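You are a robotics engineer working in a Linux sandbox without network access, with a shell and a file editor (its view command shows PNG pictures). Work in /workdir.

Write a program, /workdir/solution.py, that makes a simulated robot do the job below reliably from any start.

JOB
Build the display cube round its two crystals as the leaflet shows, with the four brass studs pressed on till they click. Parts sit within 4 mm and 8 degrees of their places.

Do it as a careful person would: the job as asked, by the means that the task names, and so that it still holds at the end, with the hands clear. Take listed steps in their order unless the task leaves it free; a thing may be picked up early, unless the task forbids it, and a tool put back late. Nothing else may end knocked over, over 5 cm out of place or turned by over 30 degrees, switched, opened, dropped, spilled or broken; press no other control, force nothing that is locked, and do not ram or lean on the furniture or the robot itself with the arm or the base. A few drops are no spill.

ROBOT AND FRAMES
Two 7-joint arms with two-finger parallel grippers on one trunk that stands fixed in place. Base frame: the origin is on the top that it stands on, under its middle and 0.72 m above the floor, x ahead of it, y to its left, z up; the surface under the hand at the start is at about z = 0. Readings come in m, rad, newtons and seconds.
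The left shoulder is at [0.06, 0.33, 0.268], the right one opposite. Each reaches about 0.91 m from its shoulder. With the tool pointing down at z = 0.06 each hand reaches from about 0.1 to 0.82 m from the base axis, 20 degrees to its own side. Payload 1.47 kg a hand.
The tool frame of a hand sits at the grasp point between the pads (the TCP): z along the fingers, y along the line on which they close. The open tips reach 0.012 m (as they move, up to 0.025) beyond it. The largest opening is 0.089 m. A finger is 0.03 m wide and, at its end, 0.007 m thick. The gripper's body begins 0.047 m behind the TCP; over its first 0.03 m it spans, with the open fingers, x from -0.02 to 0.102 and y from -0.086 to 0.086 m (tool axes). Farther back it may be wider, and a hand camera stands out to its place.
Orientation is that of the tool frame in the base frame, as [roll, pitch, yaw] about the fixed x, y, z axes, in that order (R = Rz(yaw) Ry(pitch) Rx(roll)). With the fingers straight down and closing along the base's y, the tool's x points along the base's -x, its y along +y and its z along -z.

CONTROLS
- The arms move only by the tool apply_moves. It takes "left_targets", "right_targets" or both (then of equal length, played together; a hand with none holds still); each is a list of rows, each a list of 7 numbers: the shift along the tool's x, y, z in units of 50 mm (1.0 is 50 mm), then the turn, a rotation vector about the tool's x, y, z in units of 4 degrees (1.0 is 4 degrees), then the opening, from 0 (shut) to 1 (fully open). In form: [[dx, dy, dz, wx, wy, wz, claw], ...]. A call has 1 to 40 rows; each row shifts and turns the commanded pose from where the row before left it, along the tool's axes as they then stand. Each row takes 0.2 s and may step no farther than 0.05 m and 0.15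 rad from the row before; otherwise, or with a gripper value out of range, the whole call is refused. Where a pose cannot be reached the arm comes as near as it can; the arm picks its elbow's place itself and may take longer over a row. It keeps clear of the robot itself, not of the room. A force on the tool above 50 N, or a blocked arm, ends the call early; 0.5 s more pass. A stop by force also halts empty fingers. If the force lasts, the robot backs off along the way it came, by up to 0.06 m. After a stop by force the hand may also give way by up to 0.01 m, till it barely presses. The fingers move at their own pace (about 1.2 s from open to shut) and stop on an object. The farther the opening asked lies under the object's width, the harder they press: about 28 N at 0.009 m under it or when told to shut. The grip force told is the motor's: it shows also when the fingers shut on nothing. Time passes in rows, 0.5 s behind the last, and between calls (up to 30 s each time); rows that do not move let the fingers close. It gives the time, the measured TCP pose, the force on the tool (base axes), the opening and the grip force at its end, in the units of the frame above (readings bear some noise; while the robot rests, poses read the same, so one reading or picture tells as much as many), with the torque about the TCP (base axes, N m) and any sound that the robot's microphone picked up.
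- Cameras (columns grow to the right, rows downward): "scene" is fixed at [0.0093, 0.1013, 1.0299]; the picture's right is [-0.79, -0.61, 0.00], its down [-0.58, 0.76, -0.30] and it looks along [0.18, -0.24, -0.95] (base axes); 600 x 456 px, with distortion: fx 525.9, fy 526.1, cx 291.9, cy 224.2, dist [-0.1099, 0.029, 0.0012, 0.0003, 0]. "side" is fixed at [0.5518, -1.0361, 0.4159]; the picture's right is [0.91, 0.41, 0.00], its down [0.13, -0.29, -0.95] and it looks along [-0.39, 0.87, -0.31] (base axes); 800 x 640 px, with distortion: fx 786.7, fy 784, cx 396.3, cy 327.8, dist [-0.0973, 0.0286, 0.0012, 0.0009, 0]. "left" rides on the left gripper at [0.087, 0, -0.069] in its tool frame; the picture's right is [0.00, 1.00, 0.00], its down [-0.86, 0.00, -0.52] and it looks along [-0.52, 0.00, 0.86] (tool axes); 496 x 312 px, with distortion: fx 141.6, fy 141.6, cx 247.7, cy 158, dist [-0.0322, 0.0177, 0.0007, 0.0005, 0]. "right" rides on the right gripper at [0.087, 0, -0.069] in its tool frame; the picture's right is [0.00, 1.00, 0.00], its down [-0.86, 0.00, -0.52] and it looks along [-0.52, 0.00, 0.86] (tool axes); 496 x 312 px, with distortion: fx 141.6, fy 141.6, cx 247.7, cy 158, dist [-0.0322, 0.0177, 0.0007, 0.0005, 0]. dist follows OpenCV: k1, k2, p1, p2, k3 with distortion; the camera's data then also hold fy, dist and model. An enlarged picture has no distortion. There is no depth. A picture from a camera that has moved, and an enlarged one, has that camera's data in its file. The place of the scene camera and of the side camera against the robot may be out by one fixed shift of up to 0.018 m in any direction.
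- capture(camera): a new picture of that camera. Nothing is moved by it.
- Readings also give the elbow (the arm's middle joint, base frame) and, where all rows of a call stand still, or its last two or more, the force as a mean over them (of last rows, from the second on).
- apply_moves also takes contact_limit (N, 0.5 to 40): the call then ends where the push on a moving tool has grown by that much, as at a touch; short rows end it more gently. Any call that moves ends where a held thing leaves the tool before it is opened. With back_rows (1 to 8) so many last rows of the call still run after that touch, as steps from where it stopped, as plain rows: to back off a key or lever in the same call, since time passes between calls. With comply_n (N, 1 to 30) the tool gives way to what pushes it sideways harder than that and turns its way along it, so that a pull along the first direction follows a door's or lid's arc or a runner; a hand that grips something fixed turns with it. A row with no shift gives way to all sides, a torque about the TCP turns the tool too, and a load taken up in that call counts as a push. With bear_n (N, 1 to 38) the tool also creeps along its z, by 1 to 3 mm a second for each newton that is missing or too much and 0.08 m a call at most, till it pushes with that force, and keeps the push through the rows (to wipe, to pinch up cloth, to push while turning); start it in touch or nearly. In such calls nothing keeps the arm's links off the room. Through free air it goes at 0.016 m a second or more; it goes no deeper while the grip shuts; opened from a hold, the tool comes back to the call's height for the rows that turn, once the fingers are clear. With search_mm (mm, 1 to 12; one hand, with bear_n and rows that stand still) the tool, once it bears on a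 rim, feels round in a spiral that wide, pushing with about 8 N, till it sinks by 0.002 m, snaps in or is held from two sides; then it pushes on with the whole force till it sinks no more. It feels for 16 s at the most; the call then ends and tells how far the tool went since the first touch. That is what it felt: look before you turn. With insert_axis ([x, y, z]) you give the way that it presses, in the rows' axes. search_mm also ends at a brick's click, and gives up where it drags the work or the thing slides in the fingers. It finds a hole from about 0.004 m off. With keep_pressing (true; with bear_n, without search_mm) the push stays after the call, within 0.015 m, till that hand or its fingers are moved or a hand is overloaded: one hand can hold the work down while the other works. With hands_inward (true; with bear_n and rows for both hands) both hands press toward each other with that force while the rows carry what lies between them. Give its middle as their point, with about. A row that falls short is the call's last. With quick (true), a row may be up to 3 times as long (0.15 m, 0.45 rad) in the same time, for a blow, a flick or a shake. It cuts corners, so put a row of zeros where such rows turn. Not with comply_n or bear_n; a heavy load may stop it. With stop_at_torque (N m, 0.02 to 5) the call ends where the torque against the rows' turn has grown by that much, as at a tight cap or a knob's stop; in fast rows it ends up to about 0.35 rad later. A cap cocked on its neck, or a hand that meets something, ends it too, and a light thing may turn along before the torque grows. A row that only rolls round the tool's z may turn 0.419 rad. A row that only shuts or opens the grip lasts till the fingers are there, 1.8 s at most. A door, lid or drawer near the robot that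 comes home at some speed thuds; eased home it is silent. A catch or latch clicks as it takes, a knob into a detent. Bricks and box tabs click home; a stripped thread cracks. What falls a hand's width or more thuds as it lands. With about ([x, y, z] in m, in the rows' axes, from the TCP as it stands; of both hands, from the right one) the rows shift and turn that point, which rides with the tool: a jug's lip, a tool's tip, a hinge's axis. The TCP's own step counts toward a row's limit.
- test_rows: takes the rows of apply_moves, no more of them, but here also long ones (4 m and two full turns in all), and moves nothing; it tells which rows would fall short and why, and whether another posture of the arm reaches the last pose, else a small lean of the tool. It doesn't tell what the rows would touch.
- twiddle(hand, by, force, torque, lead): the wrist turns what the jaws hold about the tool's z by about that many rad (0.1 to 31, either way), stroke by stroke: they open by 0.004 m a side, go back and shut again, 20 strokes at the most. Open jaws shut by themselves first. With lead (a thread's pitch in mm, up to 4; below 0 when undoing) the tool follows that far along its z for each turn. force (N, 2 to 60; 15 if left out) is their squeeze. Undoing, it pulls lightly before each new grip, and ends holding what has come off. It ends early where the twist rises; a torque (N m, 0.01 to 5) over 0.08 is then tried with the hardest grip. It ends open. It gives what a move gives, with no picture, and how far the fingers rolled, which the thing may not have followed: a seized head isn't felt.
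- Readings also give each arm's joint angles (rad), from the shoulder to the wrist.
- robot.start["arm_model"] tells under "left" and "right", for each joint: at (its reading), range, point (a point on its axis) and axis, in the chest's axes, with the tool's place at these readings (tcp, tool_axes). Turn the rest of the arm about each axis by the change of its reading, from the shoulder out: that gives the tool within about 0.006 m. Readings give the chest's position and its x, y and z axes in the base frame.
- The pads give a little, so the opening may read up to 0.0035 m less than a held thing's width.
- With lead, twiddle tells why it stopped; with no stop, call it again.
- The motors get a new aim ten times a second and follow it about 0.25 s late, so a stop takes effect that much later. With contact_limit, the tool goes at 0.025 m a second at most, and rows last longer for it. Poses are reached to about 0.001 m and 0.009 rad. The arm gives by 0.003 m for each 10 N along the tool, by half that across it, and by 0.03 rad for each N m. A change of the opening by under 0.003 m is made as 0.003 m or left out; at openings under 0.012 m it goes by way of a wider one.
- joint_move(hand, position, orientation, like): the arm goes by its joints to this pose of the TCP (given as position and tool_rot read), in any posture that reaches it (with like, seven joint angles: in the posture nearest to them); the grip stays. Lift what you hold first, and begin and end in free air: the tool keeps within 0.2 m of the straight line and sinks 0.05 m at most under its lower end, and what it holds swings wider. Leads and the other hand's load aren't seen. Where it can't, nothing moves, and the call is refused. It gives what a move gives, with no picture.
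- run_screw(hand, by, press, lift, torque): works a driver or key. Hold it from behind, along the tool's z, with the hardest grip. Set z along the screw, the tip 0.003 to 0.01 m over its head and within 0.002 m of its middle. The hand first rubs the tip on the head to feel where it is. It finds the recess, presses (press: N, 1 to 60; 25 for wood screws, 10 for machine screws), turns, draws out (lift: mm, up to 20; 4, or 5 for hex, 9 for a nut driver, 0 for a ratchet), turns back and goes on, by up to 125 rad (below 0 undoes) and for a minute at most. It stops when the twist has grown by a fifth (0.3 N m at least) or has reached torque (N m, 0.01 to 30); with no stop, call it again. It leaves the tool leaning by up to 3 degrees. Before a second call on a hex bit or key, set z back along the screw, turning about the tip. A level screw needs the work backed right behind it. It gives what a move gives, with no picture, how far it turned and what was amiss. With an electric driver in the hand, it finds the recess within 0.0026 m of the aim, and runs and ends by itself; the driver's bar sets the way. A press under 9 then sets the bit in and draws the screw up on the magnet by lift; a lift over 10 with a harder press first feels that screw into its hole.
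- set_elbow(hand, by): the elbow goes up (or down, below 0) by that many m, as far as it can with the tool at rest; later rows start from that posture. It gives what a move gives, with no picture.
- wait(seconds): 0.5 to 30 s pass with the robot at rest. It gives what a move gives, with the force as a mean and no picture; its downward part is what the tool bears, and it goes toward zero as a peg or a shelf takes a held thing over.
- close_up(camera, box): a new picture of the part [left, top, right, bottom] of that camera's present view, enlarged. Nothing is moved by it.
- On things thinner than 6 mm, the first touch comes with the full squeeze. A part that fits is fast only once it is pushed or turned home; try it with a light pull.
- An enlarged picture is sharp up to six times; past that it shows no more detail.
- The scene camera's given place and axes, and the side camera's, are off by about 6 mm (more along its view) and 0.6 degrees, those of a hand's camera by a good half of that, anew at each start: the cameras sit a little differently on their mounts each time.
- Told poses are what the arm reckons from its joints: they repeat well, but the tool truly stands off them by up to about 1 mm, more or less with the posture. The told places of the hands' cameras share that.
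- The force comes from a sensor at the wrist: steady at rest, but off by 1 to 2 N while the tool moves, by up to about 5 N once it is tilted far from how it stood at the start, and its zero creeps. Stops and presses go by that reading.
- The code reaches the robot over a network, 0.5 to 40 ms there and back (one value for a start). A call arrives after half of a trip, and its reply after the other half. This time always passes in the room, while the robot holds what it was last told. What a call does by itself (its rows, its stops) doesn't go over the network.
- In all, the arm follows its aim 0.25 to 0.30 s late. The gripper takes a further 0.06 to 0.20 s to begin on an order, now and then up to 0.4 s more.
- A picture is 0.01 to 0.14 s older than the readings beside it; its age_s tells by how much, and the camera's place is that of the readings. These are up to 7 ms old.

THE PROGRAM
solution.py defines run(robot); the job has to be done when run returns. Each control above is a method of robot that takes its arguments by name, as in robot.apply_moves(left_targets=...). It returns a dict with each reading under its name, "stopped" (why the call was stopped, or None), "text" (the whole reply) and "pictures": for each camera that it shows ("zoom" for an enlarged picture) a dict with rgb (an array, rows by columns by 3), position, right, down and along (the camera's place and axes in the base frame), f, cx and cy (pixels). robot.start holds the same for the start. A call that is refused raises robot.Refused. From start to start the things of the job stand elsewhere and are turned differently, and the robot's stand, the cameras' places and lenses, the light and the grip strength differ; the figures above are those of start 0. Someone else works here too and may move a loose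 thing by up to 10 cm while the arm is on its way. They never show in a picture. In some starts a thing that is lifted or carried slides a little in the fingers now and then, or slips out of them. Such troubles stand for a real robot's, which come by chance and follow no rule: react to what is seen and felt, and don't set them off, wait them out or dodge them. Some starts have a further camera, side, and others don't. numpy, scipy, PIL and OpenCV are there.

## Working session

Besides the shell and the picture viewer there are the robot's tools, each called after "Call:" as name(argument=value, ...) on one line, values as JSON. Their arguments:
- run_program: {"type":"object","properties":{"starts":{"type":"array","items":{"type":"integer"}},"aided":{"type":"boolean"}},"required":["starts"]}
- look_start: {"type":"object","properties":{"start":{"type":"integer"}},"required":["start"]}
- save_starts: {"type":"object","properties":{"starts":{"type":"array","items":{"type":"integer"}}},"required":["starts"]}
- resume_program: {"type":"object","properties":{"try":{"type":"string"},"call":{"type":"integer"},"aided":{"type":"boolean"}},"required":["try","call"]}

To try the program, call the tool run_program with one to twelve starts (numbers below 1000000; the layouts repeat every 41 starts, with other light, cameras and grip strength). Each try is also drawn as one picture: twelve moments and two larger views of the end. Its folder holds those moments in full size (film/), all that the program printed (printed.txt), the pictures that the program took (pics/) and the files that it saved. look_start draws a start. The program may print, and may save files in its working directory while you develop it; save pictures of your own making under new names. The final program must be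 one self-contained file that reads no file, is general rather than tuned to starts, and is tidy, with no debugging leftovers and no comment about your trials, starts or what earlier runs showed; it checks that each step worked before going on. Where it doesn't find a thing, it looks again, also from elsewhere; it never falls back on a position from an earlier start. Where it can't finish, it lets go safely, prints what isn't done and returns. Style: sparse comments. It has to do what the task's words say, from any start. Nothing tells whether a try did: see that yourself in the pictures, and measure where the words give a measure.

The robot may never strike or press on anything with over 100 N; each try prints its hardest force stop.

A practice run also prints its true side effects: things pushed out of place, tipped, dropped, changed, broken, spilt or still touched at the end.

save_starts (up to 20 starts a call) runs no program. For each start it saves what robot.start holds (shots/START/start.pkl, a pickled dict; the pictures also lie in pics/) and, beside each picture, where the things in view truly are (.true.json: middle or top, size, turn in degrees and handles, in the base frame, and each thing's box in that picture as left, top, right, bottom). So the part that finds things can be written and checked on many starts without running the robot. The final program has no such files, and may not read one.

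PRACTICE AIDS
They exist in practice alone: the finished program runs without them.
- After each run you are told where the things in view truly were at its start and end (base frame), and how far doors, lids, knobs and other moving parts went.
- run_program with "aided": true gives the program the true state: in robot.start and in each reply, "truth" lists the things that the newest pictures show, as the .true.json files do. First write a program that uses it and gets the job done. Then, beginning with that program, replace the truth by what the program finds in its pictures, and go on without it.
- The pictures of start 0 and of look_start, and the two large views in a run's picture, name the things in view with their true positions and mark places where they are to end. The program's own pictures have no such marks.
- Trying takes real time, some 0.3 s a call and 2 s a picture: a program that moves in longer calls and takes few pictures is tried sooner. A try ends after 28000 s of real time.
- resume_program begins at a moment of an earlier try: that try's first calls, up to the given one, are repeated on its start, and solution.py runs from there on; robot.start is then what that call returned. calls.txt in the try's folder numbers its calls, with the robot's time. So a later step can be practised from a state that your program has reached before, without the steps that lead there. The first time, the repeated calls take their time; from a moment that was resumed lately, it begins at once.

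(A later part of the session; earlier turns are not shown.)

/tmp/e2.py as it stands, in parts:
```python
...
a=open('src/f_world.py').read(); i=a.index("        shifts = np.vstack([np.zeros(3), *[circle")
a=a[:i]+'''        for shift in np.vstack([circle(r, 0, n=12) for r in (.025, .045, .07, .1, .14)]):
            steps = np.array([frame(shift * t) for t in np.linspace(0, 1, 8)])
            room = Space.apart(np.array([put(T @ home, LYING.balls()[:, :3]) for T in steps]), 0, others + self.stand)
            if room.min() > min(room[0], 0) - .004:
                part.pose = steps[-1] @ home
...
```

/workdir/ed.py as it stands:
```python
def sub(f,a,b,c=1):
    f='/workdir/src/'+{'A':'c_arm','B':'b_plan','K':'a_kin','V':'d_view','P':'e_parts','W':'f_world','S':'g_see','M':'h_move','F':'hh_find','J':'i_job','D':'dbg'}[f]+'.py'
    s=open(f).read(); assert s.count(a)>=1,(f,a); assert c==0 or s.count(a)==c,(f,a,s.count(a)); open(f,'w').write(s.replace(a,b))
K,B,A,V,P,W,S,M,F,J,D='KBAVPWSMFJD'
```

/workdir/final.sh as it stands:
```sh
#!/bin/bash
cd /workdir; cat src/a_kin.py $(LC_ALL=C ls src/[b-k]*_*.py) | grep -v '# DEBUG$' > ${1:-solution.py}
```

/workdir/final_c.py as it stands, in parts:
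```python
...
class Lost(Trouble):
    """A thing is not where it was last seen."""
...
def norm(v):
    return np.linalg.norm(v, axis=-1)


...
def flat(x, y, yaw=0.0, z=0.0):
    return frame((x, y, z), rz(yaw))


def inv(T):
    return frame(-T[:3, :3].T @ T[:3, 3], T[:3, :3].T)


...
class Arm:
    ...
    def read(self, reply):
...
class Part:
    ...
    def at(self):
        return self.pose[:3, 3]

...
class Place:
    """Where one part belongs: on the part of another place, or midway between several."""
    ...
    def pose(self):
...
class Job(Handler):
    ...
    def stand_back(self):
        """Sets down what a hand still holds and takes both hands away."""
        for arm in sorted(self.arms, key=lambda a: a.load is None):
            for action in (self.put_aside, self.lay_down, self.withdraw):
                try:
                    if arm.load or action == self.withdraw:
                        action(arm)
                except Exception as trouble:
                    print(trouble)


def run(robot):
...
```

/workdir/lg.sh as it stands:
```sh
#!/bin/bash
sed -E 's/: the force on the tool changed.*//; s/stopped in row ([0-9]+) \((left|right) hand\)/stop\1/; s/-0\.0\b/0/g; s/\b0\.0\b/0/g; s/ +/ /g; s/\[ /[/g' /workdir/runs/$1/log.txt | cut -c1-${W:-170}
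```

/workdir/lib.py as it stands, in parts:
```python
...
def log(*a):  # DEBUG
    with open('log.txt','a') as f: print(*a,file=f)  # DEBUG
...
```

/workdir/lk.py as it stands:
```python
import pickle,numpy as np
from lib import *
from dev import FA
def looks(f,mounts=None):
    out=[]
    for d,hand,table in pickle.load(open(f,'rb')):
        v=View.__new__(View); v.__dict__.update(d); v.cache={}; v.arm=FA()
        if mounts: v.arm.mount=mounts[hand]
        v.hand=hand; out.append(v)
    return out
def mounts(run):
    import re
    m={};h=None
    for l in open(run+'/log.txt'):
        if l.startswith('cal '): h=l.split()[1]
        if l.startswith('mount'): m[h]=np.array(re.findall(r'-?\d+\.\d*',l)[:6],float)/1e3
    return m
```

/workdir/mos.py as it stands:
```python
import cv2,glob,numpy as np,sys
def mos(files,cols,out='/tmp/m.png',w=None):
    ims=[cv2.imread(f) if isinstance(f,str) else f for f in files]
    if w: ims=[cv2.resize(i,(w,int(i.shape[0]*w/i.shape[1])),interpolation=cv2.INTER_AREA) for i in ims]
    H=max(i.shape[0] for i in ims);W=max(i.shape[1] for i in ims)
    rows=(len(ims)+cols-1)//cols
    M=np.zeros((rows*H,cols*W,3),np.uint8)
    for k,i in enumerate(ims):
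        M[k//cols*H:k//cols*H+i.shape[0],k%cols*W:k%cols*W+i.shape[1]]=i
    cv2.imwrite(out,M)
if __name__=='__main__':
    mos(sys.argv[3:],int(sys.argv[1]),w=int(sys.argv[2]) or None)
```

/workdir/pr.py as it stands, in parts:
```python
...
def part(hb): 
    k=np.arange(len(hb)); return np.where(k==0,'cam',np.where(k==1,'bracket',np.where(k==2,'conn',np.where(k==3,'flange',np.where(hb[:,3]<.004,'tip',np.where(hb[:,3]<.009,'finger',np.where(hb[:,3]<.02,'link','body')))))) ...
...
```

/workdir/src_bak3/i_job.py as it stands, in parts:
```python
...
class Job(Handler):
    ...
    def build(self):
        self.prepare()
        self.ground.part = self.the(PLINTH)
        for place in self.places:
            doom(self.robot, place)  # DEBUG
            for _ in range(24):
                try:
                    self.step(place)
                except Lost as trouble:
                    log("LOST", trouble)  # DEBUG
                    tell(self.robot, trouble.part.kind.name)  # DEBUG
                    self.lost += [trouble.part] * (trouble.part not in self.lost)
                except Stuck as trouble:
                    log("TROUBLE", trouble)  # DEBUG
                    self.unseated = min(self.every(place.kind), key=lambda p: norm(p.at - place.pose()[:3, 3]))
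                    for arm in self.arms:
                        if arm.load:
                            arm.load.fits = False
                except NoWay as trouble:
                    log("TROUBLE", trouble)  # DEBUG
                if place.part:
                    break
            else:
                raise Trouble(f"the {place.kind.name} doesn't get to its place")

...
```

```bash
cd /workdir; cat ev.sh; ls runs/051_start185; cat runs/051_start185/printed.txt
```

```text
#!/bin/bash
# events of a run
W=${W:-150} /workdir/lg.sh $1 | grep -E "INJECT|DROPPED|LOST|TROUBLE|TRUTH|examine|shove|stood|MISSED|felt|^pick.*(relay|[1-9][0-9]+ (left|right))|guess" | awk '{if ($0!=p) print; p=$0}'
calls.txt
film
film.png
pics
printed.txt
solution.py
the cube is built
```

View /workdir/runs/051_start185/film.png

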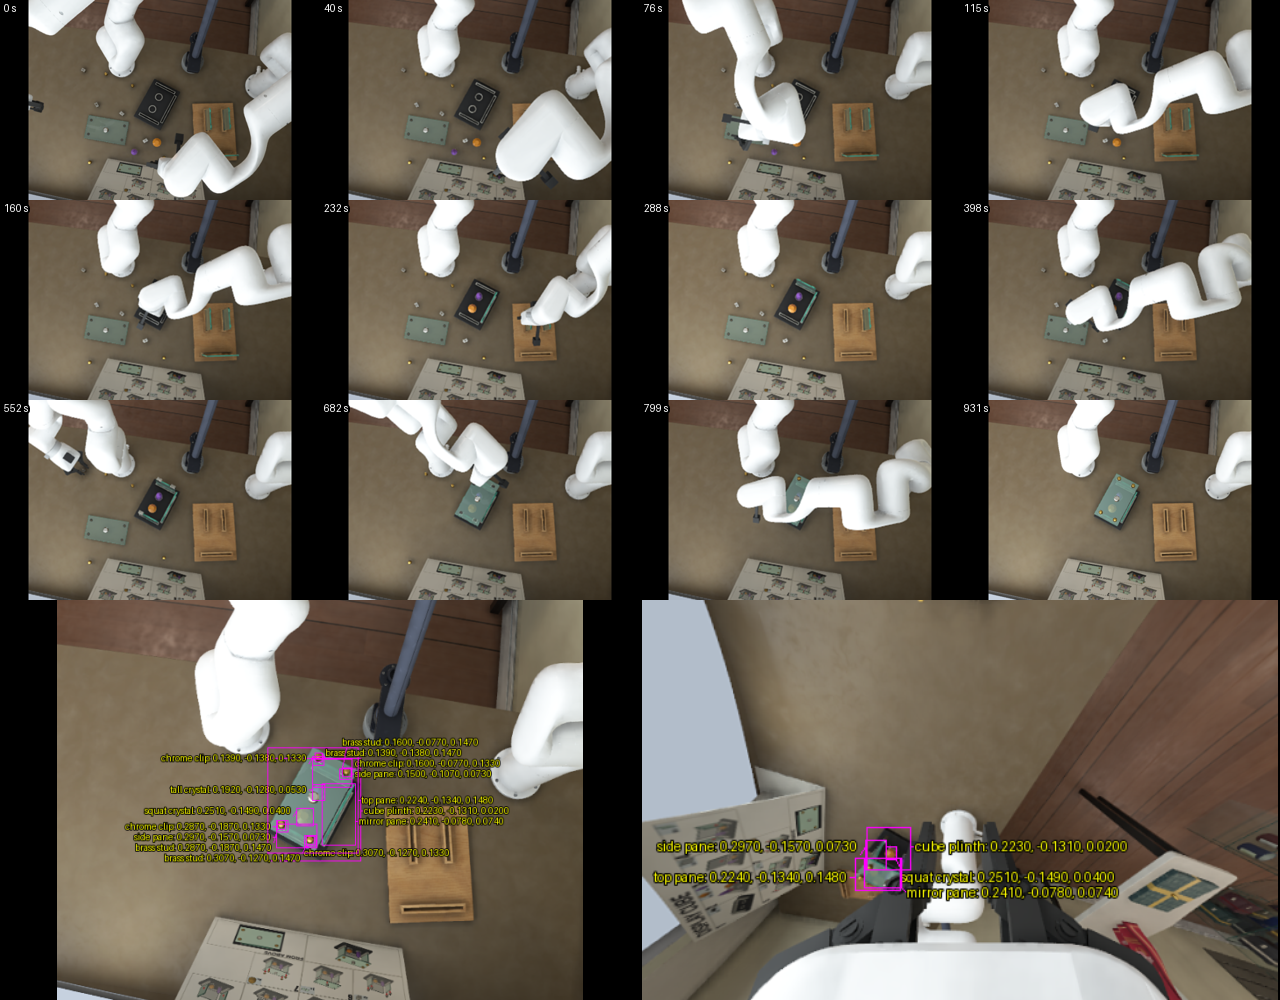

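```bash
cd /workdir; awk '{print substr($0,1,210)}' runs/051_start185/calls.txt | sed -n 455,530p; ls runs/051_start185/pics | wc -l; ls runs/051_start185/pics | tail -5; nproc
```

```text
455 646.4 s apply_moves
456 648.0 s apply_moves
457 648.0 s close_up
458 649.8 s apply_moves
459 651.9 s joint_move
460 653.9 s joint_move
461 653.9 s close_up
462 654.0 s close_up
463 656.0 s apply_moves
464 656.0 s close_up
465 656.0 s close_up
466 656.9 s apply_moves
467 661.3 s apply_moves
468 661.3 s close_up
469 662.8 s apply_moves
470 663.9 s apply_moves
471 665.3 s apply_moves
472 666.6 s apply_moves
473 667.8 s apply_moves
474 669.0 s apply_moves
475 670.4 s apply_moves
476 671.7 s apply_moves
477 673.6 s apply_moves
478 673.7 s close_up
479 675.3 s apply_moves
480 676.2 s apply_moves
481 678.4 s apply_moves
482 679.7 s apply_moves
483 681.1 s apply_moves
484 682.5 s apply_moves
485 684.4 s apply_moves
486 685.6 s apply_moves
487 687.1 s apply_moves
488 687.2 s close_up
489 688.8 s apply_moves
490 690.2 s joint_move
491 691.4 s joint_move
492 692.6 s joint_move
493 693.6 s joint_move
494 693.7 s close_up
495 694.5 s apply_moves
496 697.4 s apply_moves
497 699.0 s apply_moves
498 699.0 s close_up
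499 700.8 s apply_moves
500 702.0 s joint_move
501 703.3 s joint_move
502 704.5 s joint_move
503 705.7 s joint_move
504 705.8 s close_up
505 705.9 s close_up
506 707.8 s apply_moves
507 707.8 s close_up
508 707.9 s close_up
509 708.7 s apply_moves
510 714.7 s apply_moves
511 716.1 s apply_moves
512 717.2 s apply_moves
513 718.6 s apply_moves
514 720.0 s apply_moves
515 721.7 s apply_moves
516 721.8 s close_up
517 723.6 s apply_moves
518 724.5 s apply_moves
519 726.7 s apply_moves
520 728.3 s apply_moves
521 729.9 s apply_moves
522 731.2 s apply_moves
523 733.2 s apply_moves
524 734.4 s apply_moves
525 735.9 s apply_moves
526 735.9 s close_up
527 740.0 s joint_move
528 741.5 s joint_move
529 743.0 s joint_move
530 744.5 s joint_move
360
692_zoom.png
700_zoom.json
700_zoom.png
709_zoom.json
709_zoom.png
2
```

```bash
cd /workdir && grep -h -A12 -i "^pick.*top" runs/03[1-4]_start*/log.txt | head -80; cat lg.sh
```

```text
pick top pane 0 left 0 0.022 0.016  [] 633.3
  sight top pane [380.3 -155.0 0.0 | 0.0 0.0 95.1] off [-0.8 -0.8 0.0 | 0.0 0.0 -0.1] 0.72 0.64 
  gap 0.022 [-0.2  0.2  0.1] [-0.2 -0.3 0.3 | 0.2 -0.1 -0.0] None
  grip [-0.4 -0.2 0.0 | 0.0 -0.0 -0.0] 0.56 
  lifted 0.022 [-0.1  0.3 -1.9] None
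  measure plinth [-0.3 0.3 0.0 | -0.0 -0.0 -0.3] 0.57 
  load 0.0 0.93 0.022 
  load 0.0 0.94 0.022 
  measure clip [-77.5 -33.8 118.0 | -0.2 -0.3 0.9] 0.63 
  measure clip [-77.9 29.9 118.0 | -0.2 0.2 179.8] 0.69 
  measure clip [77.9 31.7 118.0 | -0.1 -0.2 180.0] 0.65 
  measure clip [78.4 -32.0 118.0 | 0.1 0.1 0.3] 0.7 
  at [-0.4 0.1 0.1 | -0.2 -0.1 -0.3] [ 0.1  0.4 -1.3] 0.022
--
pick top pane 0 right 0 0.022 0.016  [] 557.9
  sight top pane [460.6 -60.4 0.0 | 0.0 0.0 135.3] off [-1.3 -0.2 0.0 | 0.0 0.0 -1.4] 0.42 0.51 
  gap 0.0221 [-0.4 -0.8  0.5] [0.1 -0.4 -0.4 | 0.1 -0.2 0.0] None
  grip [-0.0 0.3 0.0 | 0.0 0.0 0.0] 0.49 
  lifted 0.0221 [ 0.   0.  -1.8] None
  measure plinth [0.3 -0.5 0.0 | 0.0 -0.0 -0.0] 0.61 
  load 0.0 0.82 0.0221 
  load 0.0 0.84 0.0221 
  measure clip [-77.9 -33.3 118.0 | -0.1 0.5 -179.4] 0.77 
  measure clip [-78.1 30.4 118.0 | -0.4 -0.1 0.4] 0.73 
  measure clip [78.8 -33.1 118.0 | -0.1 -0.5 -0.4] 0.62 
  measure clip [79.0 31.7 118.0 | -0.1 0.0 -0.1] 0.76 
  at [0.7 0.4 0.1 | 0.1 -0.0 0.0] [0.4 0.  0.4] 0.0221
--
pick top pane 0 right -0.2 0.022 0.016  [] 731.1
  sight top pane [364.9 -389.8 0.0 | 0.0 -0.0 89.5] off [-3.2 -0.5 0.0 | 0.0 -0.0 0.0] 0.68 0.81 
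  gap 0.0221 [-0.8  0.5  1.5] [0.2 -0.1 0.2 | 0.1 -0.1 0.0] None
  grip [-0.1 0.5 0.0 | 0.0 0.0 0.0] 0.74 
  lifted 0.0221 [-0.3  0.2 -1.2] None
  measure plinth [-0.1 0.9 -0.0 | -0.0 0.0 0.0] 0.84 
  load 0.0 0.92 0.0221 
  load 0.0 0.91 0.0221 
  measure clip [-77.2 -32.8 118.0 | -0.0 0.2 -179.9] 0.62 
  measure clip [-77.3 31.5 118.0 | 0.0 0.1 -179.2] 0.63 
  measure clip [78.3 -31.6 118.0 | 0.1 0.2 -179.8] 0.82 
  measure clip [78.3 31.5 118.0 | -0.1 -0.2 180.0] 0.49 
  at [-0.1 -0.1 6.3 | -0.1 -0.1 0.1] [-0.6  0.1  0.7] 0.0221
--
pick top pane 0 right 0 0.022 0.016  [] 544.4
  sight top pane [419.5 -285.9 0.0 | 0.0 -0.0 88.2] off [0.9 -0.6 0.0 | 0.0 -0.0 -0.0] 0.62 0.55 
  gap 0.022 [0.6 0.1 0.9] [-0.1 -0.4 0.1 | 0.1 0.3 -0.3] None
  grip [-0.2 -0.5 0.0 | 0.0 -0.0 0.0] 0.52 
  lifted 0.022 [ 1.4  0.1 -1.6] None
  measure plinth [0.1 0.1 -0.0 | -0.0 -0.0 0.1] 0.61 
  load 0.0 0.85 0.022 
  load 0.0 0.83 0.022 
  measure clip [-78.1 -32.8 118.0 | 0.0 -0.1 -0.2] 0.68 
  measure clip [-78.5 30.1 118.0 | 0.0 -0.3 180.0] 0.55 
  measure clip [78.1 31.2 118.0 | 0.1 0.5 -179.9] 0.59 
  measure clip [78.2 -32.6 118.0 | -0.1 -0.3 0.9] 0.78 
  at [0.3 -0.4 -0.4 | -0.0 0.0 0.0] [1.5 0.  0.7] 0.022
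--
pick top pane 0 right 0 0.022 0.016  [] 649.6
  sight top pane [380.6 -210.9 0.0 | -0.0 0.0 0.5] off [-1.5 -0.0 0.0 | -0.0 0.0 -0.4] 0.55 0.67 
  gap 0.022 [0.  0.1 2.4] [-0.3 0.1 0.0 | -0.1 0.0 0.1] None
  grip [0.1 0.2 0.0 | 0.0 0.0 0.0] 0.53 
  lifted 0.022 [ 0.5  0.2 -1.4] None
  measure plinth [-0.5 -0.1 -0.0 | 0.0 -0.0 0.3] 0.82 
  load 0.0 0.77 0.022 
  load 0.0 0.77 0.022 
  measure clip [-77.6 -32.0 118.0 | -0.5 -0.3 180.0] 0.55 
  measure clip [-78.5 32.0 118.0 | 0.0 -0.0 -179.9] 0.74 
  measure clip [78.4 -32.3 118.0 | 0.1 -0.2 178.9] 0.74 
  measure clip [78.1 32.2 118.0 | -0.0 0.4 -0.6] 0.83 
  at [0.5 -0.4 0.2 | 0.0 -0.1 0.2] [0.4 0.  0.4] 0.022
--
pick top pane 0 right 0 0.022 0.016  [] 714.4
  sight top pane [373.9 -117.2 0.0 | -0.0 -0.0 -1.2] off [-0.3 -0.9 0.0 | -0.0 -0.0 -0.0] 0.56 0.66 
  gap 0.022 [0.  0.2 0.4] [-0.1 -0.4 0.0 | 0.1 0.0 0.2] None
  grip [0.2 -0.3 0.0 | 0.0 -0.0 0.0] 0.6 
  lifted 0.022 [-0.1  0.3 -1.8] None
  measure plinth [-0.0 0.7 -0.0 | -0.0 -0.0 0.0] 0.73 
  load 0.0 0.86 0.022 
  load 0.0 0.88 0.022 
  measure clip [-78.4 31.6 118.0 | -0.1 0.2 -179.7] 0.89 
  measure clip [-78.3 -32.8 118.0 | 0.1 0.1 0.5] 0.67 
#!/bin/bash
sed -E 's/: the force on the tool changed.*//; s/stopped in row ([0-9]+) \((left|right) hand\)/stop\1/; s/-0\.0\b/0/g; s/\b0\.0\b/0/g; s/ +/ /g; s/\[ /[/g' /workdir/runs/$1/log.txt | cut -c1-${W:-170}
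```

```bash
cd /workdir && cat ly.py | head -30; python3 - <<'E'
import glob,os
fs=sorted(glob.glob('runs/051_start185/pics/*.png'),key=lambda f:int(os.path.basename(f).split('_')[0]))
print([os.path.basename(f) for f in fs[-60:]])
E
grep -h -A22 "^pick top pane" runs/0[34]*_start*/log.txt | grep -E "measure top" | awk '{print}' | sort | uniq | head -90
```

```text
from lk import *
import glob,time
from mos import mos
from dev import draw
rng=np.random.default_rng(0); ims=[]
for run,c,near in (('runs/034_start148',(.25,.211,.021),(.307,.118,0)),('runs/028_start53',(.278,.369,.025),(.314,.334,0))):
    m=mounts(run); good=[]
    for f in sorted(glob.glob(run+'/look_*'))[:7]:
        vs=looks(f,m); t=time.time()
        s,p=seek_lying(vs[:1],vec(*near),.2,rng)
        print(f[-20:],round(s,2),np.round((put(p,[0,0,.0544])-c)*1e3),round(np.degrees(lean_of(p))),round(time.time()-t,1))
        for v in vs[1:]:
            uv=v.pixels(np.array([c]))[0]
            if (np.abs(uv-v.size/2)<v.size*.3).all(): good.append(v)
    for k in range(3):
        t=time.time(); s,p=seek_lying(good[:2],vec(*c)+.01,.04,rng)
        p2,q=fit(LYING.shape,good[:2],p,(.004,.004,.004,.06,.06,.06),(.005,.003,.002,.001))
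        print(round(s,2),mm(inv(p)@p2),round(q,2),np.round((put(p2,[0,0,.0544])-c)*1e3,1),put(p2,LYING.shape.corners)[:,2].min().round(4),round(time.time()-t,1))
    ims+=[draw(LYING.shape,v,p2) for v in good[:2]]
mos(ims,2,w=600)
['437_zoom.png', '443_zoom.png', '451_zoom.png', '456_zoom.png', '459_zoom.png', '460_zoom.png', '462_zoom.png', '463_zoom.png', '472_zoom.png', '476_zoom.png', '481_zoom.png', '486_zoom.png', '487_zoom.png', '489_zoom.png', '490_zoom.png', '498_zoom.png', '501_zoom.png', '506_zoom.png', '510_zoom.png', '511_zoom.png', '513_zoom.png', '514_zoom.png', '517_zoom.png', '527_zoom.png', '538_zoom.png', '544_zoom.png', '548_zoom.png', '554_zoom.png', '555_zoom.png', '557_zoom.png', '558_zoom.png', '567_zoom.png', '577_zoom.png', '588_zoom.png', '600_zoom.png', '602_left.png', '603_zoom.png', '604_zoom.png', '605_zoom.png', '606_zoom.png', '608_zoom.png', '614_zoom.png', '618_zoom.png', '623_zoom.png', '624_zoom.png', '626_zoom.png', '627_zoom.png', '635_zoom.png', '645_zoom.png', '655_zoom.png', '659_zoom.png', '664_zoom.png', '681_zoom.png', '685_zoom.png', '688_zoom.png', '689_zoom.png', '691_zoom.png', '692_zoom.png', '700_zoom.png', '709_zoom.png']
  measure top pane [-0.0 0.3 134.7 | 0.1 0.1 179.5] 0.78 
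  measure top pane [-0.1 -0.7 134.4 | 0.3 0.0 178.9] 0.75 
  measure top pane [-0.1 -1.4 134.6 | 0.0 -0.0 179.8] 0.73 
  measure top pane [-0.1 0.3 135.2 | 0.0 -0.0 179.9] 0.67 
  measure top pane [-0.1 0.7 134.7 | 0.2 -0.0 0.2] 0.68 
  measure top pane [-0.2 -2.7 134.7 | 0.1 -0.1 -180.0] 0.7 
  measure top pane [-0.4 1.4 134.9 | -0.3 -0.0 -0.4] 0.78 TRUE[ 0.2 -1.3 -0.4] t0
  measure top pane [-0.5 -2.0 135.1 | 0.3 0.0 -179.8] 0.71 
  measure top pane [-0.6 -1.6 134.7 | -0.0 -0.1 179.4] 0.82 TRUE[-0.6 -1.5 -0.2] t0
  measure top pane [-0.6 0.2 134.7 | 0.1 0.1 179.8] 0.74 
  measure top pane [-0.7 -0.1 134.8 | 0.1 -0.1 179.8] 0.72 
  measure top pane [-0.8 -0.9 135.0 | 0.4 -0.0 -179.8] 0.7 
  measure top pane [-0.8 -1.7 135.3 | 0.1 0.0 -179.4] 0.67 
  measure top pane [-0.9 -0.4 135.0 | -0.0 0.0 179.6] 0.73 
  measure top pane [-0.9 0.2 135.0 | 0.0 -0.1 0.8] 0.76 
  measure top pane [-1.1 -0.7 135.2 | -0.0 0.1 179.5] 0.74 
  measure top pane [-1.1 -1.0 134.9 | 0.1 0.0 -179.9] 0.62 
  measure top pane [-1.2 1.6 134.9 | -0.3 0.1 179.5] 0.75 
  measure top pane [-1.5 -1.3 134.8 | 0.3 0.1 180.0] 0.78 
  measure top pane [0.3 -0.2 135.0 | 0.0 -0.2 -179.7] 0.63 
  measure top pane [0.3 -0.4 134.6 | 0.0 0.1 -179.6] 0.8 
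  measure top pane [0.3 -0.9 135.0 | 0.1 -0.2 -179.4] 0.7 
  measure top pane [0.3 -1.4 134.7 | 0.1 0.0 179.5] 0.75 
  measure top pane [0.3 0.1 134.8 | 0.1 0.0 -0.5] 0.84 
  measure top pane [0.3 0.6 135.0 | 0.0 0.0 179.3] 0.68 
  measure top pane [0.3 0.9 134.8 | 0.1 -0.2 1.0] 0.76 
  measure top pane [0.4 -0.6 134.6 | -0.0 -0.1 0.0] 0.65 
  measure top pane [0.4 0.0 135.1 | 0.1 0.0 -179.8] 0.82 
  measure top pane [0.5 -0.3 134.8 | 0.3 0.1 -179.8] 0.74 
  measure top pane [0.5 0.5 134.5 | 0.2 0.1 -0.1] 0.65 
  measure top pane [0.5 1.1 135.0 | -0.0 -0.0 179.7] 0.79 TRUE[ 0.3  0.3 -0.5] t0
  measure top pane [0.7 -0.2 134.5 | 0.3 0.0 -178.7] 0.75 
  measure top pane [0.7 -0.9 135.3 | 0.0 0.1 179.7] 0.75 TRUE[ 1.   0.7 -0.8] t0
  measure top pane [0.7 0.3 135.2 | -0.0 0.0 179.1] 0.75 
  measure top pane [0.7 1.0 134.8 | 0.1 -0.0 0.0] 0.78 
  measure top pane [0.9 -0.2 134.7 | 0.1 -0.1 -179.7] 0.78 
  measure top pane [0.9 -0.4 134.9 | -0.0 -0.1 179.4] 0.82 TRUE[ 0.7 -1.6 -0.4] t0
  measure top pane [0.9 -0.7 134.9 | -0.1 0.1 0.2] 0.78 
  measure top pane [0.9 -1.3 134.6 | 0.1 -0.1 -179.5] 0.76 
  measure top pane [1.2 -1.4 134.4 | 0.0 0.1 0.1] 0.86 
  measure top pane [1.2 -1.6 135.2 | 0.0 -0.2 179.9] 0.82 
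  measure top pane [1.2 1.6 134.8 | 0.1 0.0 -0.3] 0.77 
```

```bash
cd /workdir && python3 - <<'E'
import glob,os
fs=sorted(glob.glob('runs/051_start185/pics/*.png'),key=lambda f:int(os.path.basename(f).split('_')[0]))
print(' '.join(os.path.basename(f) for f in fs[-66:-42]))
open('/tmp/fs','w').write(' '.join(fs[-62:-42]))
E
python3 mos.py 4 400 $(cat /tmp/fs)
```

```text
410_zoom.png 412_zoom.png 413_zoom.png 423_zoom.png 430_zoom.png 432_zoom.png 437_zoom.png 443_zoom.png 451_zoom.png 456_zoom.png 459_zoom.png 460_zoom.png 462_zoom.png 463_zoom.png 472_zoom.png 476_zoom.png 481_zoom.png 486_zoom.png 487_zoom.png 489_zoom.png 490_zoom.png 498_zoom.png 501_zoom.png 506_zoom.png
```

View /tmp/m.png

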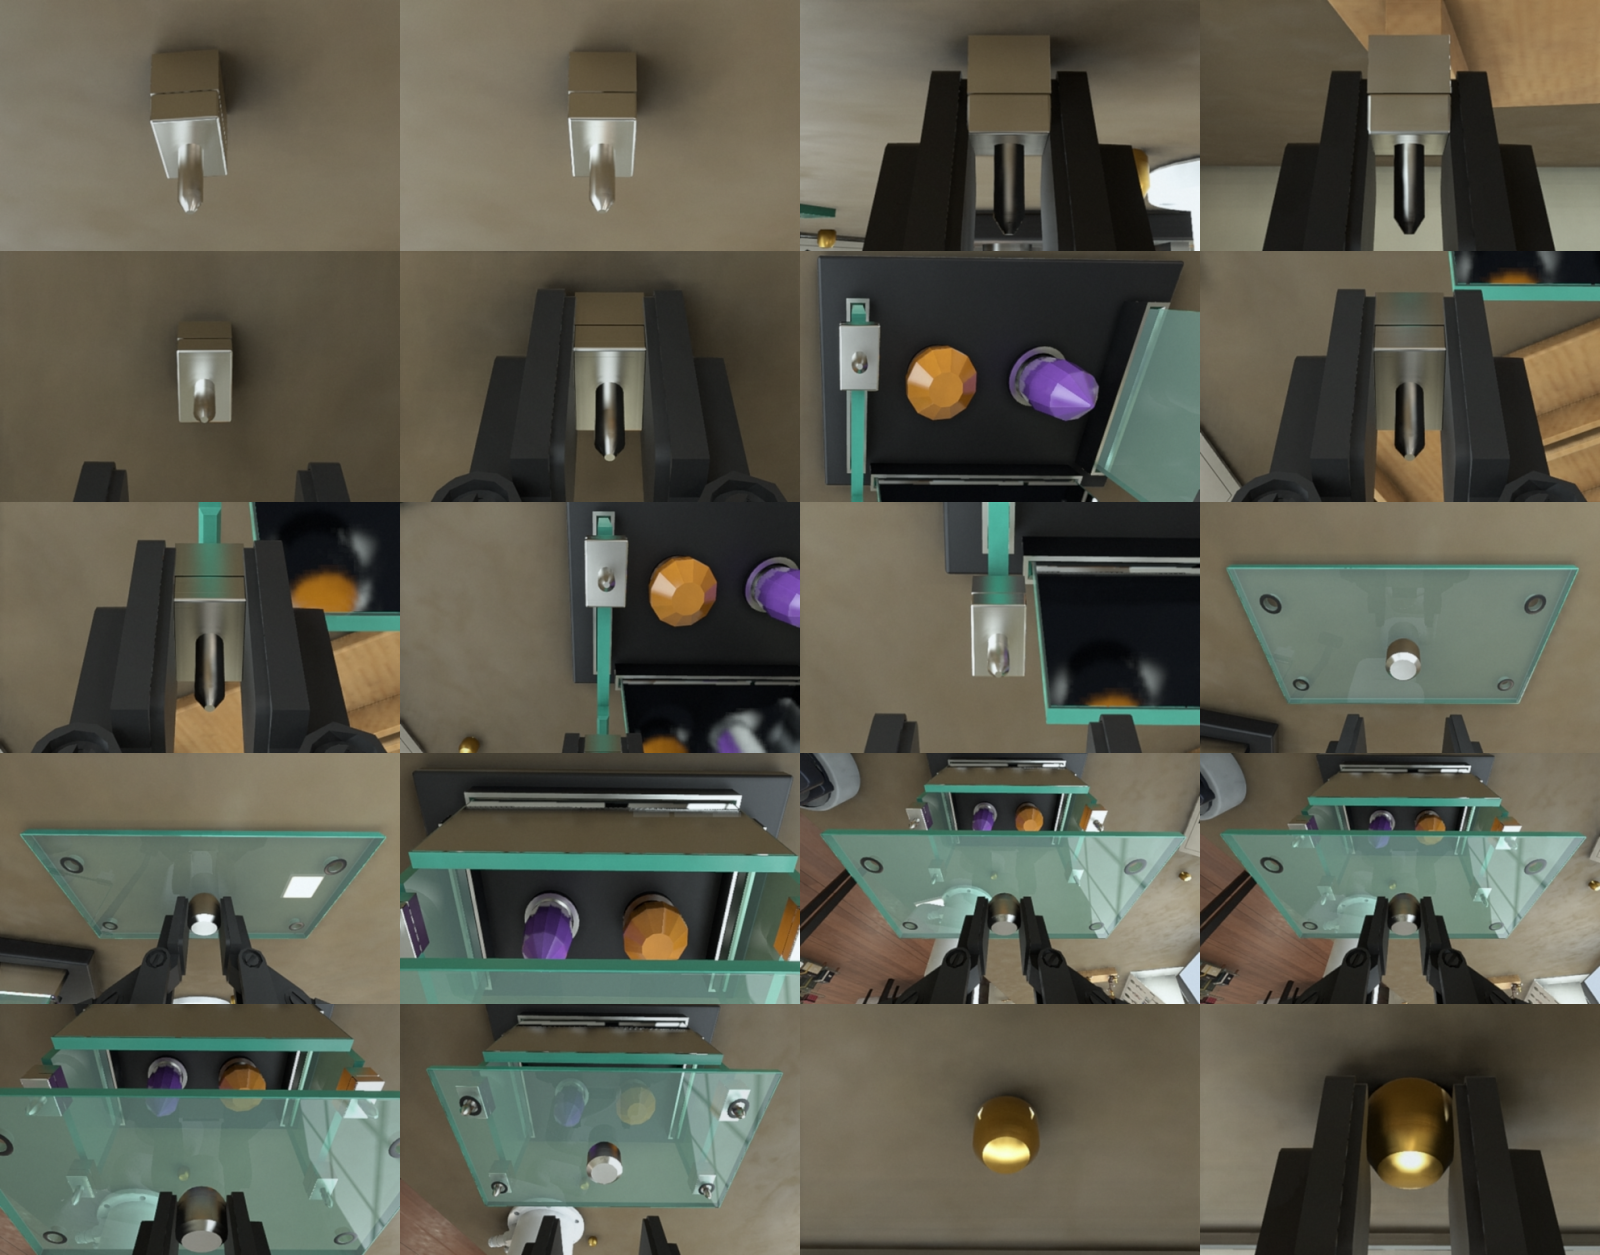

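```bash
cd /workdir && cat > tol.py <<'E'
import numpy as np,sys
from scipy.optimize import least_squares
# per line: start, plinth x y yaw, tall xy, squat xy, mirror xy, 2 sides xy, 4 clips xy, top xy (mm)
def go(text):
  for line in text.strip().splitlines():
    v=np.array(line.split(),float); s=int(v[0]); p=v[1:3]; yaw=np.radians(v[3]); q=v[4:].reshape(-1,2)-p
    R=np.array([[np.cos(yaw),-np.sin(yaw)],[np.sin(yaw),np.cos(yaw)]]); l=q@R
    want=[(-31,-8),(31,-8),(0,55.5)]+[(78.2*np.sign(a[0]),0) for a in l[3:5]]+[(78.2*np.sign(a[0]),32*np.sign(a[1])) for a in l[5:9]]+[(0,0)]
    e=l-np.array(want); n=np.linalg.norm(e,axis=1)
    print(s,'crystals %.1f mirror %.1f sides %.1f clips %.1f top %.1f'%(n[:2].max(),n[2],n[3:5].max(),n[5:9].max(),n[9]),'| side y',e[3:5,1].round(1),'clip mean',e[5:9].mean(0).round(1),'top',e[9].round(1))
if __name__=='__main__': go(sys.stdin.read())
E
python3 tol.py <<'E'
40 205 205 83 209 173 217 234 150 212 215 283 196 128 182 286 164 132 228 124 246 279 205 206
183 192 -40 116 213 -64 186 -9 142 -65 158 29 227 -110 187 43 199 -124 256 -96 129 15 192 -40
184 334 -90 -93 327 -58 324 -120 390 -92 330 -168 338 -12 370 -13 298 -166 362 -169 306 -10 335 -90
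185 223 -131 -19 192 -128 251 -149 241 -78 297 -157 150 -107 139 -138 160 -77 307 -127 287 -187 224 -134
186 243 21 35 223 -3 272 33 211 67 307 66 180 -24 198 -50 161 2 325 40 288 91 243 21
187 287 127 -93 281 158 277 97 343 124 283 49 291 205 260 207 251 51 315 48 323 203 287 126
188 219 204 87 225 173 228 235 164 207 223 283 215 126 183 128 191 285 247 125 255 281 218 205
189 235 73 -176 266 83 204 79 239 17 157 68 313 78 314 46 155 100 310 110 159 37 235 74
190 294 300 -111 297 331 276 275 346 280 267 227 321 373 297 216 291 385 237 238 351 362 294 300
191 265 -174 -87 255 -144 257 -205 321 -171 268 -252 261 -96 228 -98 300 -250 237 -253 292 -95 264 -175
192 184 62 -67 164 87 188 29 235 83 214 -10 154 134 183 146 124 122 243 3 185 -22 184 63
193 330 -26 -90 321 6 321 -56 386 -26 329 -104 330 52 298 53 296 -103 361 -104 362 52 329 -25
E
```

```text
40 crystals 0.8 mirror 0.3 sides 0.8 clips 0.9 top 1.0 | side y [-0.4 -0.5] clip mean [0.2 0. ] top [1.  0.1]
183 crystals 0.5 mirror 0.7 sides 1.3 clips 1.5 top 0.0 | side y [ 0.3 -0.8] clip mean [-0.8 -0.5] top [0. 0.]
184 crystals 0.9 mirror 1.1 sides 0.1 clips 0.8 top 1.0 | side y [ 0.1 -0.1] clip mean [-0.5 -0. ] top [-0.1  1. ]
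185 crystals 1.3 mirror 0.5 sides 1.7 clips 2.2 top 3.2 | side y [-0.5 -1.1] clip mean [ 0.6 -1.1] top [ 1.9 -2.5]
186 crystals 1.2 mirror 0.6 sides 1.1 clips 1.3 top 0.0 | side y [ 0.2 -0.7] clip mean [-0.1 -0.2] top [0. 0.]
187 crystals 0.7 mirror 0.6 sides 0.1 clips 0.9 top 1.0 | side y [ 0.1 -0.1] clip mean [-0.3  0.2] top [1.  0.1]
188 crystals 0.8 mirror 0.4 sides 0.9 clips 1.2 top 1.4 | side y [ 0.1 -0.1] clip mean [0.7 0. ] top [0.9 1.1]
189 crystals 0.6 mirror 0.6 sides 0.5 clips 1.4 top 1.0 | side y [-0.5  0.5] clip mean [ 0.5 -0.3] top [-0.1 -1. ]
190 crystals 1.2 mirror 0.2 sides 1.0 clips 1.3 top 0.0 | side y [ 1. -1.] clip mean [-0.2 -0.1] top [0. 0.]
191 crystals 1.7 mirror 0.6 sides 1.1 clips 1.2 top 1.4 | side y [-1.1  0.1] clip mean [-0.  -0.7] top [ 0.9 -1.1]
192 crystals 1.5 mirror 0.7 sides 0.6 clips 1.1 top 1.0 | side y [-0.5  0.5] clip mean [-0.3 -0.1] top [-0.9  0.4]
193 crystals 1.4 mirror 0.5 sides 1.0 clips 2.3 top 1.4 | side y [-1.  0.] clip mean [-0.5 -0.8] top [-1. -1.]
```

```bash
cd /workdir && for d in runs/0[1-4]*_start*; do if [ -f $d/log.txt ] && ! grep -q INJECT $d/log.txt; then n=$(grep -c "DROPPED" $d/log.txt); l=$(grep -c "^pick" $d/log.txt); [ $n -gt 0 ] && echo "$d $l $(grep DROPPED $d/log.txt | cut -c1-60 | tr '\n' ';')"; fi; done; echo; ls -d runs/0[1-3]*_start*/log.txt | wc -l; for d in runs/036* runs/048* runs/051*; do echo "$d $(ls $d/pics | grep -c -E '(left|right).png') $(wc -l < $d/calls.txt)"; done
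```

```text
runs/012_start2 20   DROPPED [418.5 169.5 212.3 | -179.7 0.1 -94.3] ;
runs/017_start2 16   DROPPED clip [288.8 -227.1 180.5 | 180.0 11.4 -60.2] stopp;
runs/023_start7 2   DROPPED squat crystal [303.1 67.5 80.3 | -179.7 0.1 90.1] ;
runs/025_start2 19   DROPPED side pane [271.6 219.4 174.5 | 179.9 0.2 175.0] st;
runs/025_start7 19   DROPPED squat crystal [421.8 169.3 97.3 | -180.0 -0.2 -0.1;
runs/027_start17 17   DROPPED clip [438.9 411.4 92.5 | 180.0 20.0 30.1] stopped ;
runs/027_start24 28   DROPPED stud [445.9 279.9 74.1 | -180.0 28.3 -114.9] stopp;
runs/027_start28 18   DROPPED clip [419.3 176.0 88.4 | 179.9 0.0 -149.1] stopped;  DROPPED clip [182.1 -23.0 160.7 | -179.9 0.1 -157.2] None;
runs/028_start53 8   DROPPED side pane [314.6 334.3 354.6 | -165.5 26.7 52.6] s;
runs/028_start59 25   DROPPED clip [291.5 75.8 117.2 | -179.5 0.6 78.7] stopped ;
runs/028_start62 8   DROPPED squat crystal [392.3 -104.0 97.6 | -180.0 0.1 -60.;  DROPPED clip [291.9 -281.6 89.9 | -179.9 11.6 58.6] stoppe;
runs/029_start62 1   DROPPED tall crystal [190.9 -128.5 126.3 | -179.9 -0.1 161;
runs/029_start71 22   DROPPED clip [199.9 -278.1 83.2 | 179.8 20.2 77.2] stopped;  DROPPED top pane [428.7 -180.1 191.6 | -179.9 -1.0 -55.9] ;
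runs/029_start77 16   DROPPED clip [408.6 157.0 88.8 | 180.0 11.5 1.0] stopped i;
runs/031_start116 20   DROPPED clip [444.9 -280.8 88.4 | -179.9 0.1 89.3] stopped;
runs/031_start119 22   DROPPED clip [-7.9 -232.6 174.4 | -155.4 15.9 129.0] stopp;
runs/031_start120 18   DROPPED stud [436.8 16.9 90.2 | -180.0 11.5 -60.0] stopped;
runs/032_start125 18   DROPPED stud [195.1 -101.6 166.5 | -180.0 11.5 55.6] stopp;
runs/033_start141 21   DROPPED squat crystal [444.4 419.5 99.6 | -179.9 -11.5 0.0;
runs/033_start144 24   DROPPED clip [271.9 -405.7 83.1 | -179.8 28.8 -50.1] stopp;  DROPPED stud [448.6 -326.1 135.4 | -138.1 -43.9 61.0] stop;  DROPPED stud [397.8 -261.2 125.0 | 165.3 -21.9 -89.3] stop;
runs/034_start148 7   DROPPED side pane [307.6 118.6 257.0 | -179.9 0.2 -67.4] s;
runs/034_start158 21   DROPPED top pane [404.9 -378.6 90.2 | -180.0 0.1 -17.8] st;  DROPPED top pane [406.3 -378.8 85.9 | -179.9 0.0 -17.3] st;
runs/037_start3 23   DROPPED mirror [356.2 513.8 190.6 | -179.9 0.1 -76.7] stop;  DROPPED clip [243.1 23.3 83.2 | 179.9 -0.1 107.4] stopped ;  DROPPED clip [469.9 355.4 148.7 | 179.9 -0.5 48.3] stopped;  DROPPED stud [336.6 86.2 172.0 | -179.6 -0.2 47.6] stopped;
runs/037_start53 20   DROPPED mirror [355.0 335.1 191.1 | 180.0 -14.5 -89.2] sto;

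128
runs/036_start160 5 632
runs/036_start161 5 733
runs/036_start162 5 618
runs/036_start164 4 672
runs/036_start165 6 588
runs/036_start166 4 574
runs/036_start167 5 671
runs/036_start168 5 679
runs/036_start169 4 622
runs/036_start170 6 651
runs/048_start171 4 558
runs/048_start172 7 711
runs/048_start173 4 520
runs/048_start174 4 580
runs/048_start175 8 732
runs/048_start176 8 1191
runs/048_start177 4 490
runs/048_start178 5 117
runs/048_start179 6 765
runs/048_start180 5 605
runs/048_start181 9 641
runs/048_start182 4 659
runs/051_start183 4 549
runs/051_start184 4 606
runs/051_start185 7 657
runs/051_start186 5 554
runs/051_start187 5 614
runs/051_start188 5 761
runs/051_start189 5 699
runs/051_start190 4 580
runs/051_start191 4 666
runs/051_start192 5 631
runs/051_start193 6 583
runs/051_start40 4 583
```

```bash
cd /workdir && cp -r src src_bak8 && grep -n "class Dropped" -A3 src/a_kin.py && grep -n "class Lost" -A7 src/a_kin.py && grep -n "def pose" -A9 src/i_job.py && grep -n "except Lost as trouble" -B4 -A18 src/i_job.py
```

```text
43:class Dropped(Lost):
44-    """A part has slipped out of the fingers."""
45-
46-
35:class Lost(Trouble):
36-    """A thing is not where it was last seen."""
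37-
38-    def __init__(self, part):
39-        super().__init__(f"the {part.kind.name} is not where it was")
40-        self.part = part
41-
42-
262:    def pose(self):
263-        poses = [base.part.pose @ self.offset for base in self.bases]
264-        at = np.array([T[:3, 3] for T in poses])
265-        if len(poses) == 1:
266-            return flat(*at[0, :2], yaw_of(poses[0]), at[0, 2])
267-        along = at[2:].mean(0) - at[:2].mean(0)
268-        return flat(*at.mean(0)[:2], np.arctan2(along[1], along[0]), at[:, 2].mean())
269-
270-
271-class Job(Handler):
524-            if place.steps > 30:
525-                raise Trouble(f"the {place.kind.name} doesn't get to its place")
526-            try:
527-                self.step(place)
528:            except Lost as trouble:
529-                log("LOST", trouble)  # DEBUG
530-                tell(self.robot, trouble.part.kind.name)  # DEBUG
531-                self.lost += [trouble.part] * (trouble.part not in self.lost)
532-                if isinstance(trouble, Dropped) and place.kind in (SQUAT, *PANES):
533-                    self.shaken |= norm(trouble.part.at - plinth.at) < .2
534-            except Stuck:
535-                log("TROUBLE", __import__("sys").exc_info()[1])  # DEBUG
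536-                self.unseated = min(self.every(place.kind), key=lambda p: norm(p.at - place.pose()[:3, 3]))
537-                for arm in self.arms:
538-                    if arm.load:
539-                        arm.load.fits = False
540-            except (NoWay, self.robot.Refused):
541-                log("TROUBLE", __import__("sys").exc_info()[1])  # DEBUG
542-                continue
543-            if place.part and self.shaken:
544-                self.doubt_crystals()
545-
546-    def stand_back(self):
```

```bash
cd /workdir && python3 - <<'E'
from ed import *
sub(K,'''    def __init__(self, part):
        super().__init__(f"the {part.kind.name} is not where it was")
        self.part = part


class Dropped(Lost):
    """A part has slipped out of the fingers."""
''','''    how = "is not where it was"

    def __init__(self, part):
        super().__init__(f"the {part.kind.name} {self.how}")
        self.part = part


class Dropped(Lost):
    how = "has slipped out of the fingers"
''')
sub(J,'''        along = at[2:].mean(0) - at[:2].mean(0)
        return flat(*at.mean(0)[:2], np.arctan2(along[1], along[0]), at[:, 2].mean())
''','''        along = at[2:].mean(0) - at[:2].mean(0)
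        middle = (2 * at.mean(0) + self.foundation().at) / 3  # the holes' play is used to centre it over the plinth
        return flat(*middle[:2], np.arctan2(along[1], along[0]), at[:, 2].mean())

    def foundation(self):
        return self.bases[0].foundation() if self.bases else self.part
''')
sub(J,'''                log("LOST", trouble)  # DEBUG
''','''                print(trouble)
                log("LOST", trouble)  # DEBUG
''')
sub(J,'''            except Stuck:
''','''            except Stuck as trouble:
                print(trouble)
''')
E
./final.sh solution.py; diff final_c.py solution.py; awk 'length>120{print FILENAME": "FNR": "length}' solution.py; python3 lint.py solution.py; python3 - <<'E'
import solution as s, numpy as np
g=s.Place(s.PLINTH,[],None); g.part=s.Part(s.PLINTH,s.flat(.2,.1,.3))
sides=[s.Place(s.SIDE,[g],s.flat(x,0,0,s.FLOOR)) for x in (-s.SIDE_X,s.SIDE_X)]
for p in sides: p.part=s.Part(s.SIDE,p.pose()@s.flat(0,-.0015))
clips=[s.Place(s.CLIP,[q],s.flat(0,y,0,s.PANE_HEIGHT)) for q in sides for y in (-s.TAB_Y,s.TAB_Y)]
for p in clips: p.part=s.Part(s.CLIP,p.pose())
t=s.Place(s.TOP,clips,s.flat(0,0,0,s.CLIP_BODY))
print((s.inv(g.part.pose)@t.pose()).round(4)); print(s.Dropped(clips[0].part),'|',s.Lost(clips[0].part))
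E
cp solution.py final_d.py
```

```text
37a38,39
>     how = "is not where it was"
> 
39c41
<         super().__init__(f"the {part.kind.name} is not where it was")
---
>         super().__init__(f"the {part.kind.name} {self.how}")
44c46
<     """A part has slipped out of the fingers."""
---
>     how = "has slipped out of the fingers"
2213c2215,2219
<         return flat(*at.mean(0)[:2], np.arctan2(along[1], along[0]), at[:, 2].mean())
---
>         middle = (2 * at.mean(0) + self.foundation().at) / 3  # the holes' play is used to centre it over the plinth
>         return flat(*middle[:2], np.arctan2(along[1], along[0]), at[:, 2].mean())
> 
>     def foundation(self):
>         return self.bases[0].foundation() if self.bases else self.part
2460a2467
>                 print(trouble)
2464c2471,2472
<             except Stuck:
---
>             except Stuck as trouble:
>                 print(trouble)
unused sweep score 817
unused sweep count 817
unused def run
[[ 1.     0.     0.    -0.   ]
 [-0.     1.     0.    -0.001]
 [ 0.     0.     1.     0.134]
 [ 0.     0.     0.     1.   ]]
the clip has slipped out of the fingers | the clip is not where it was
```

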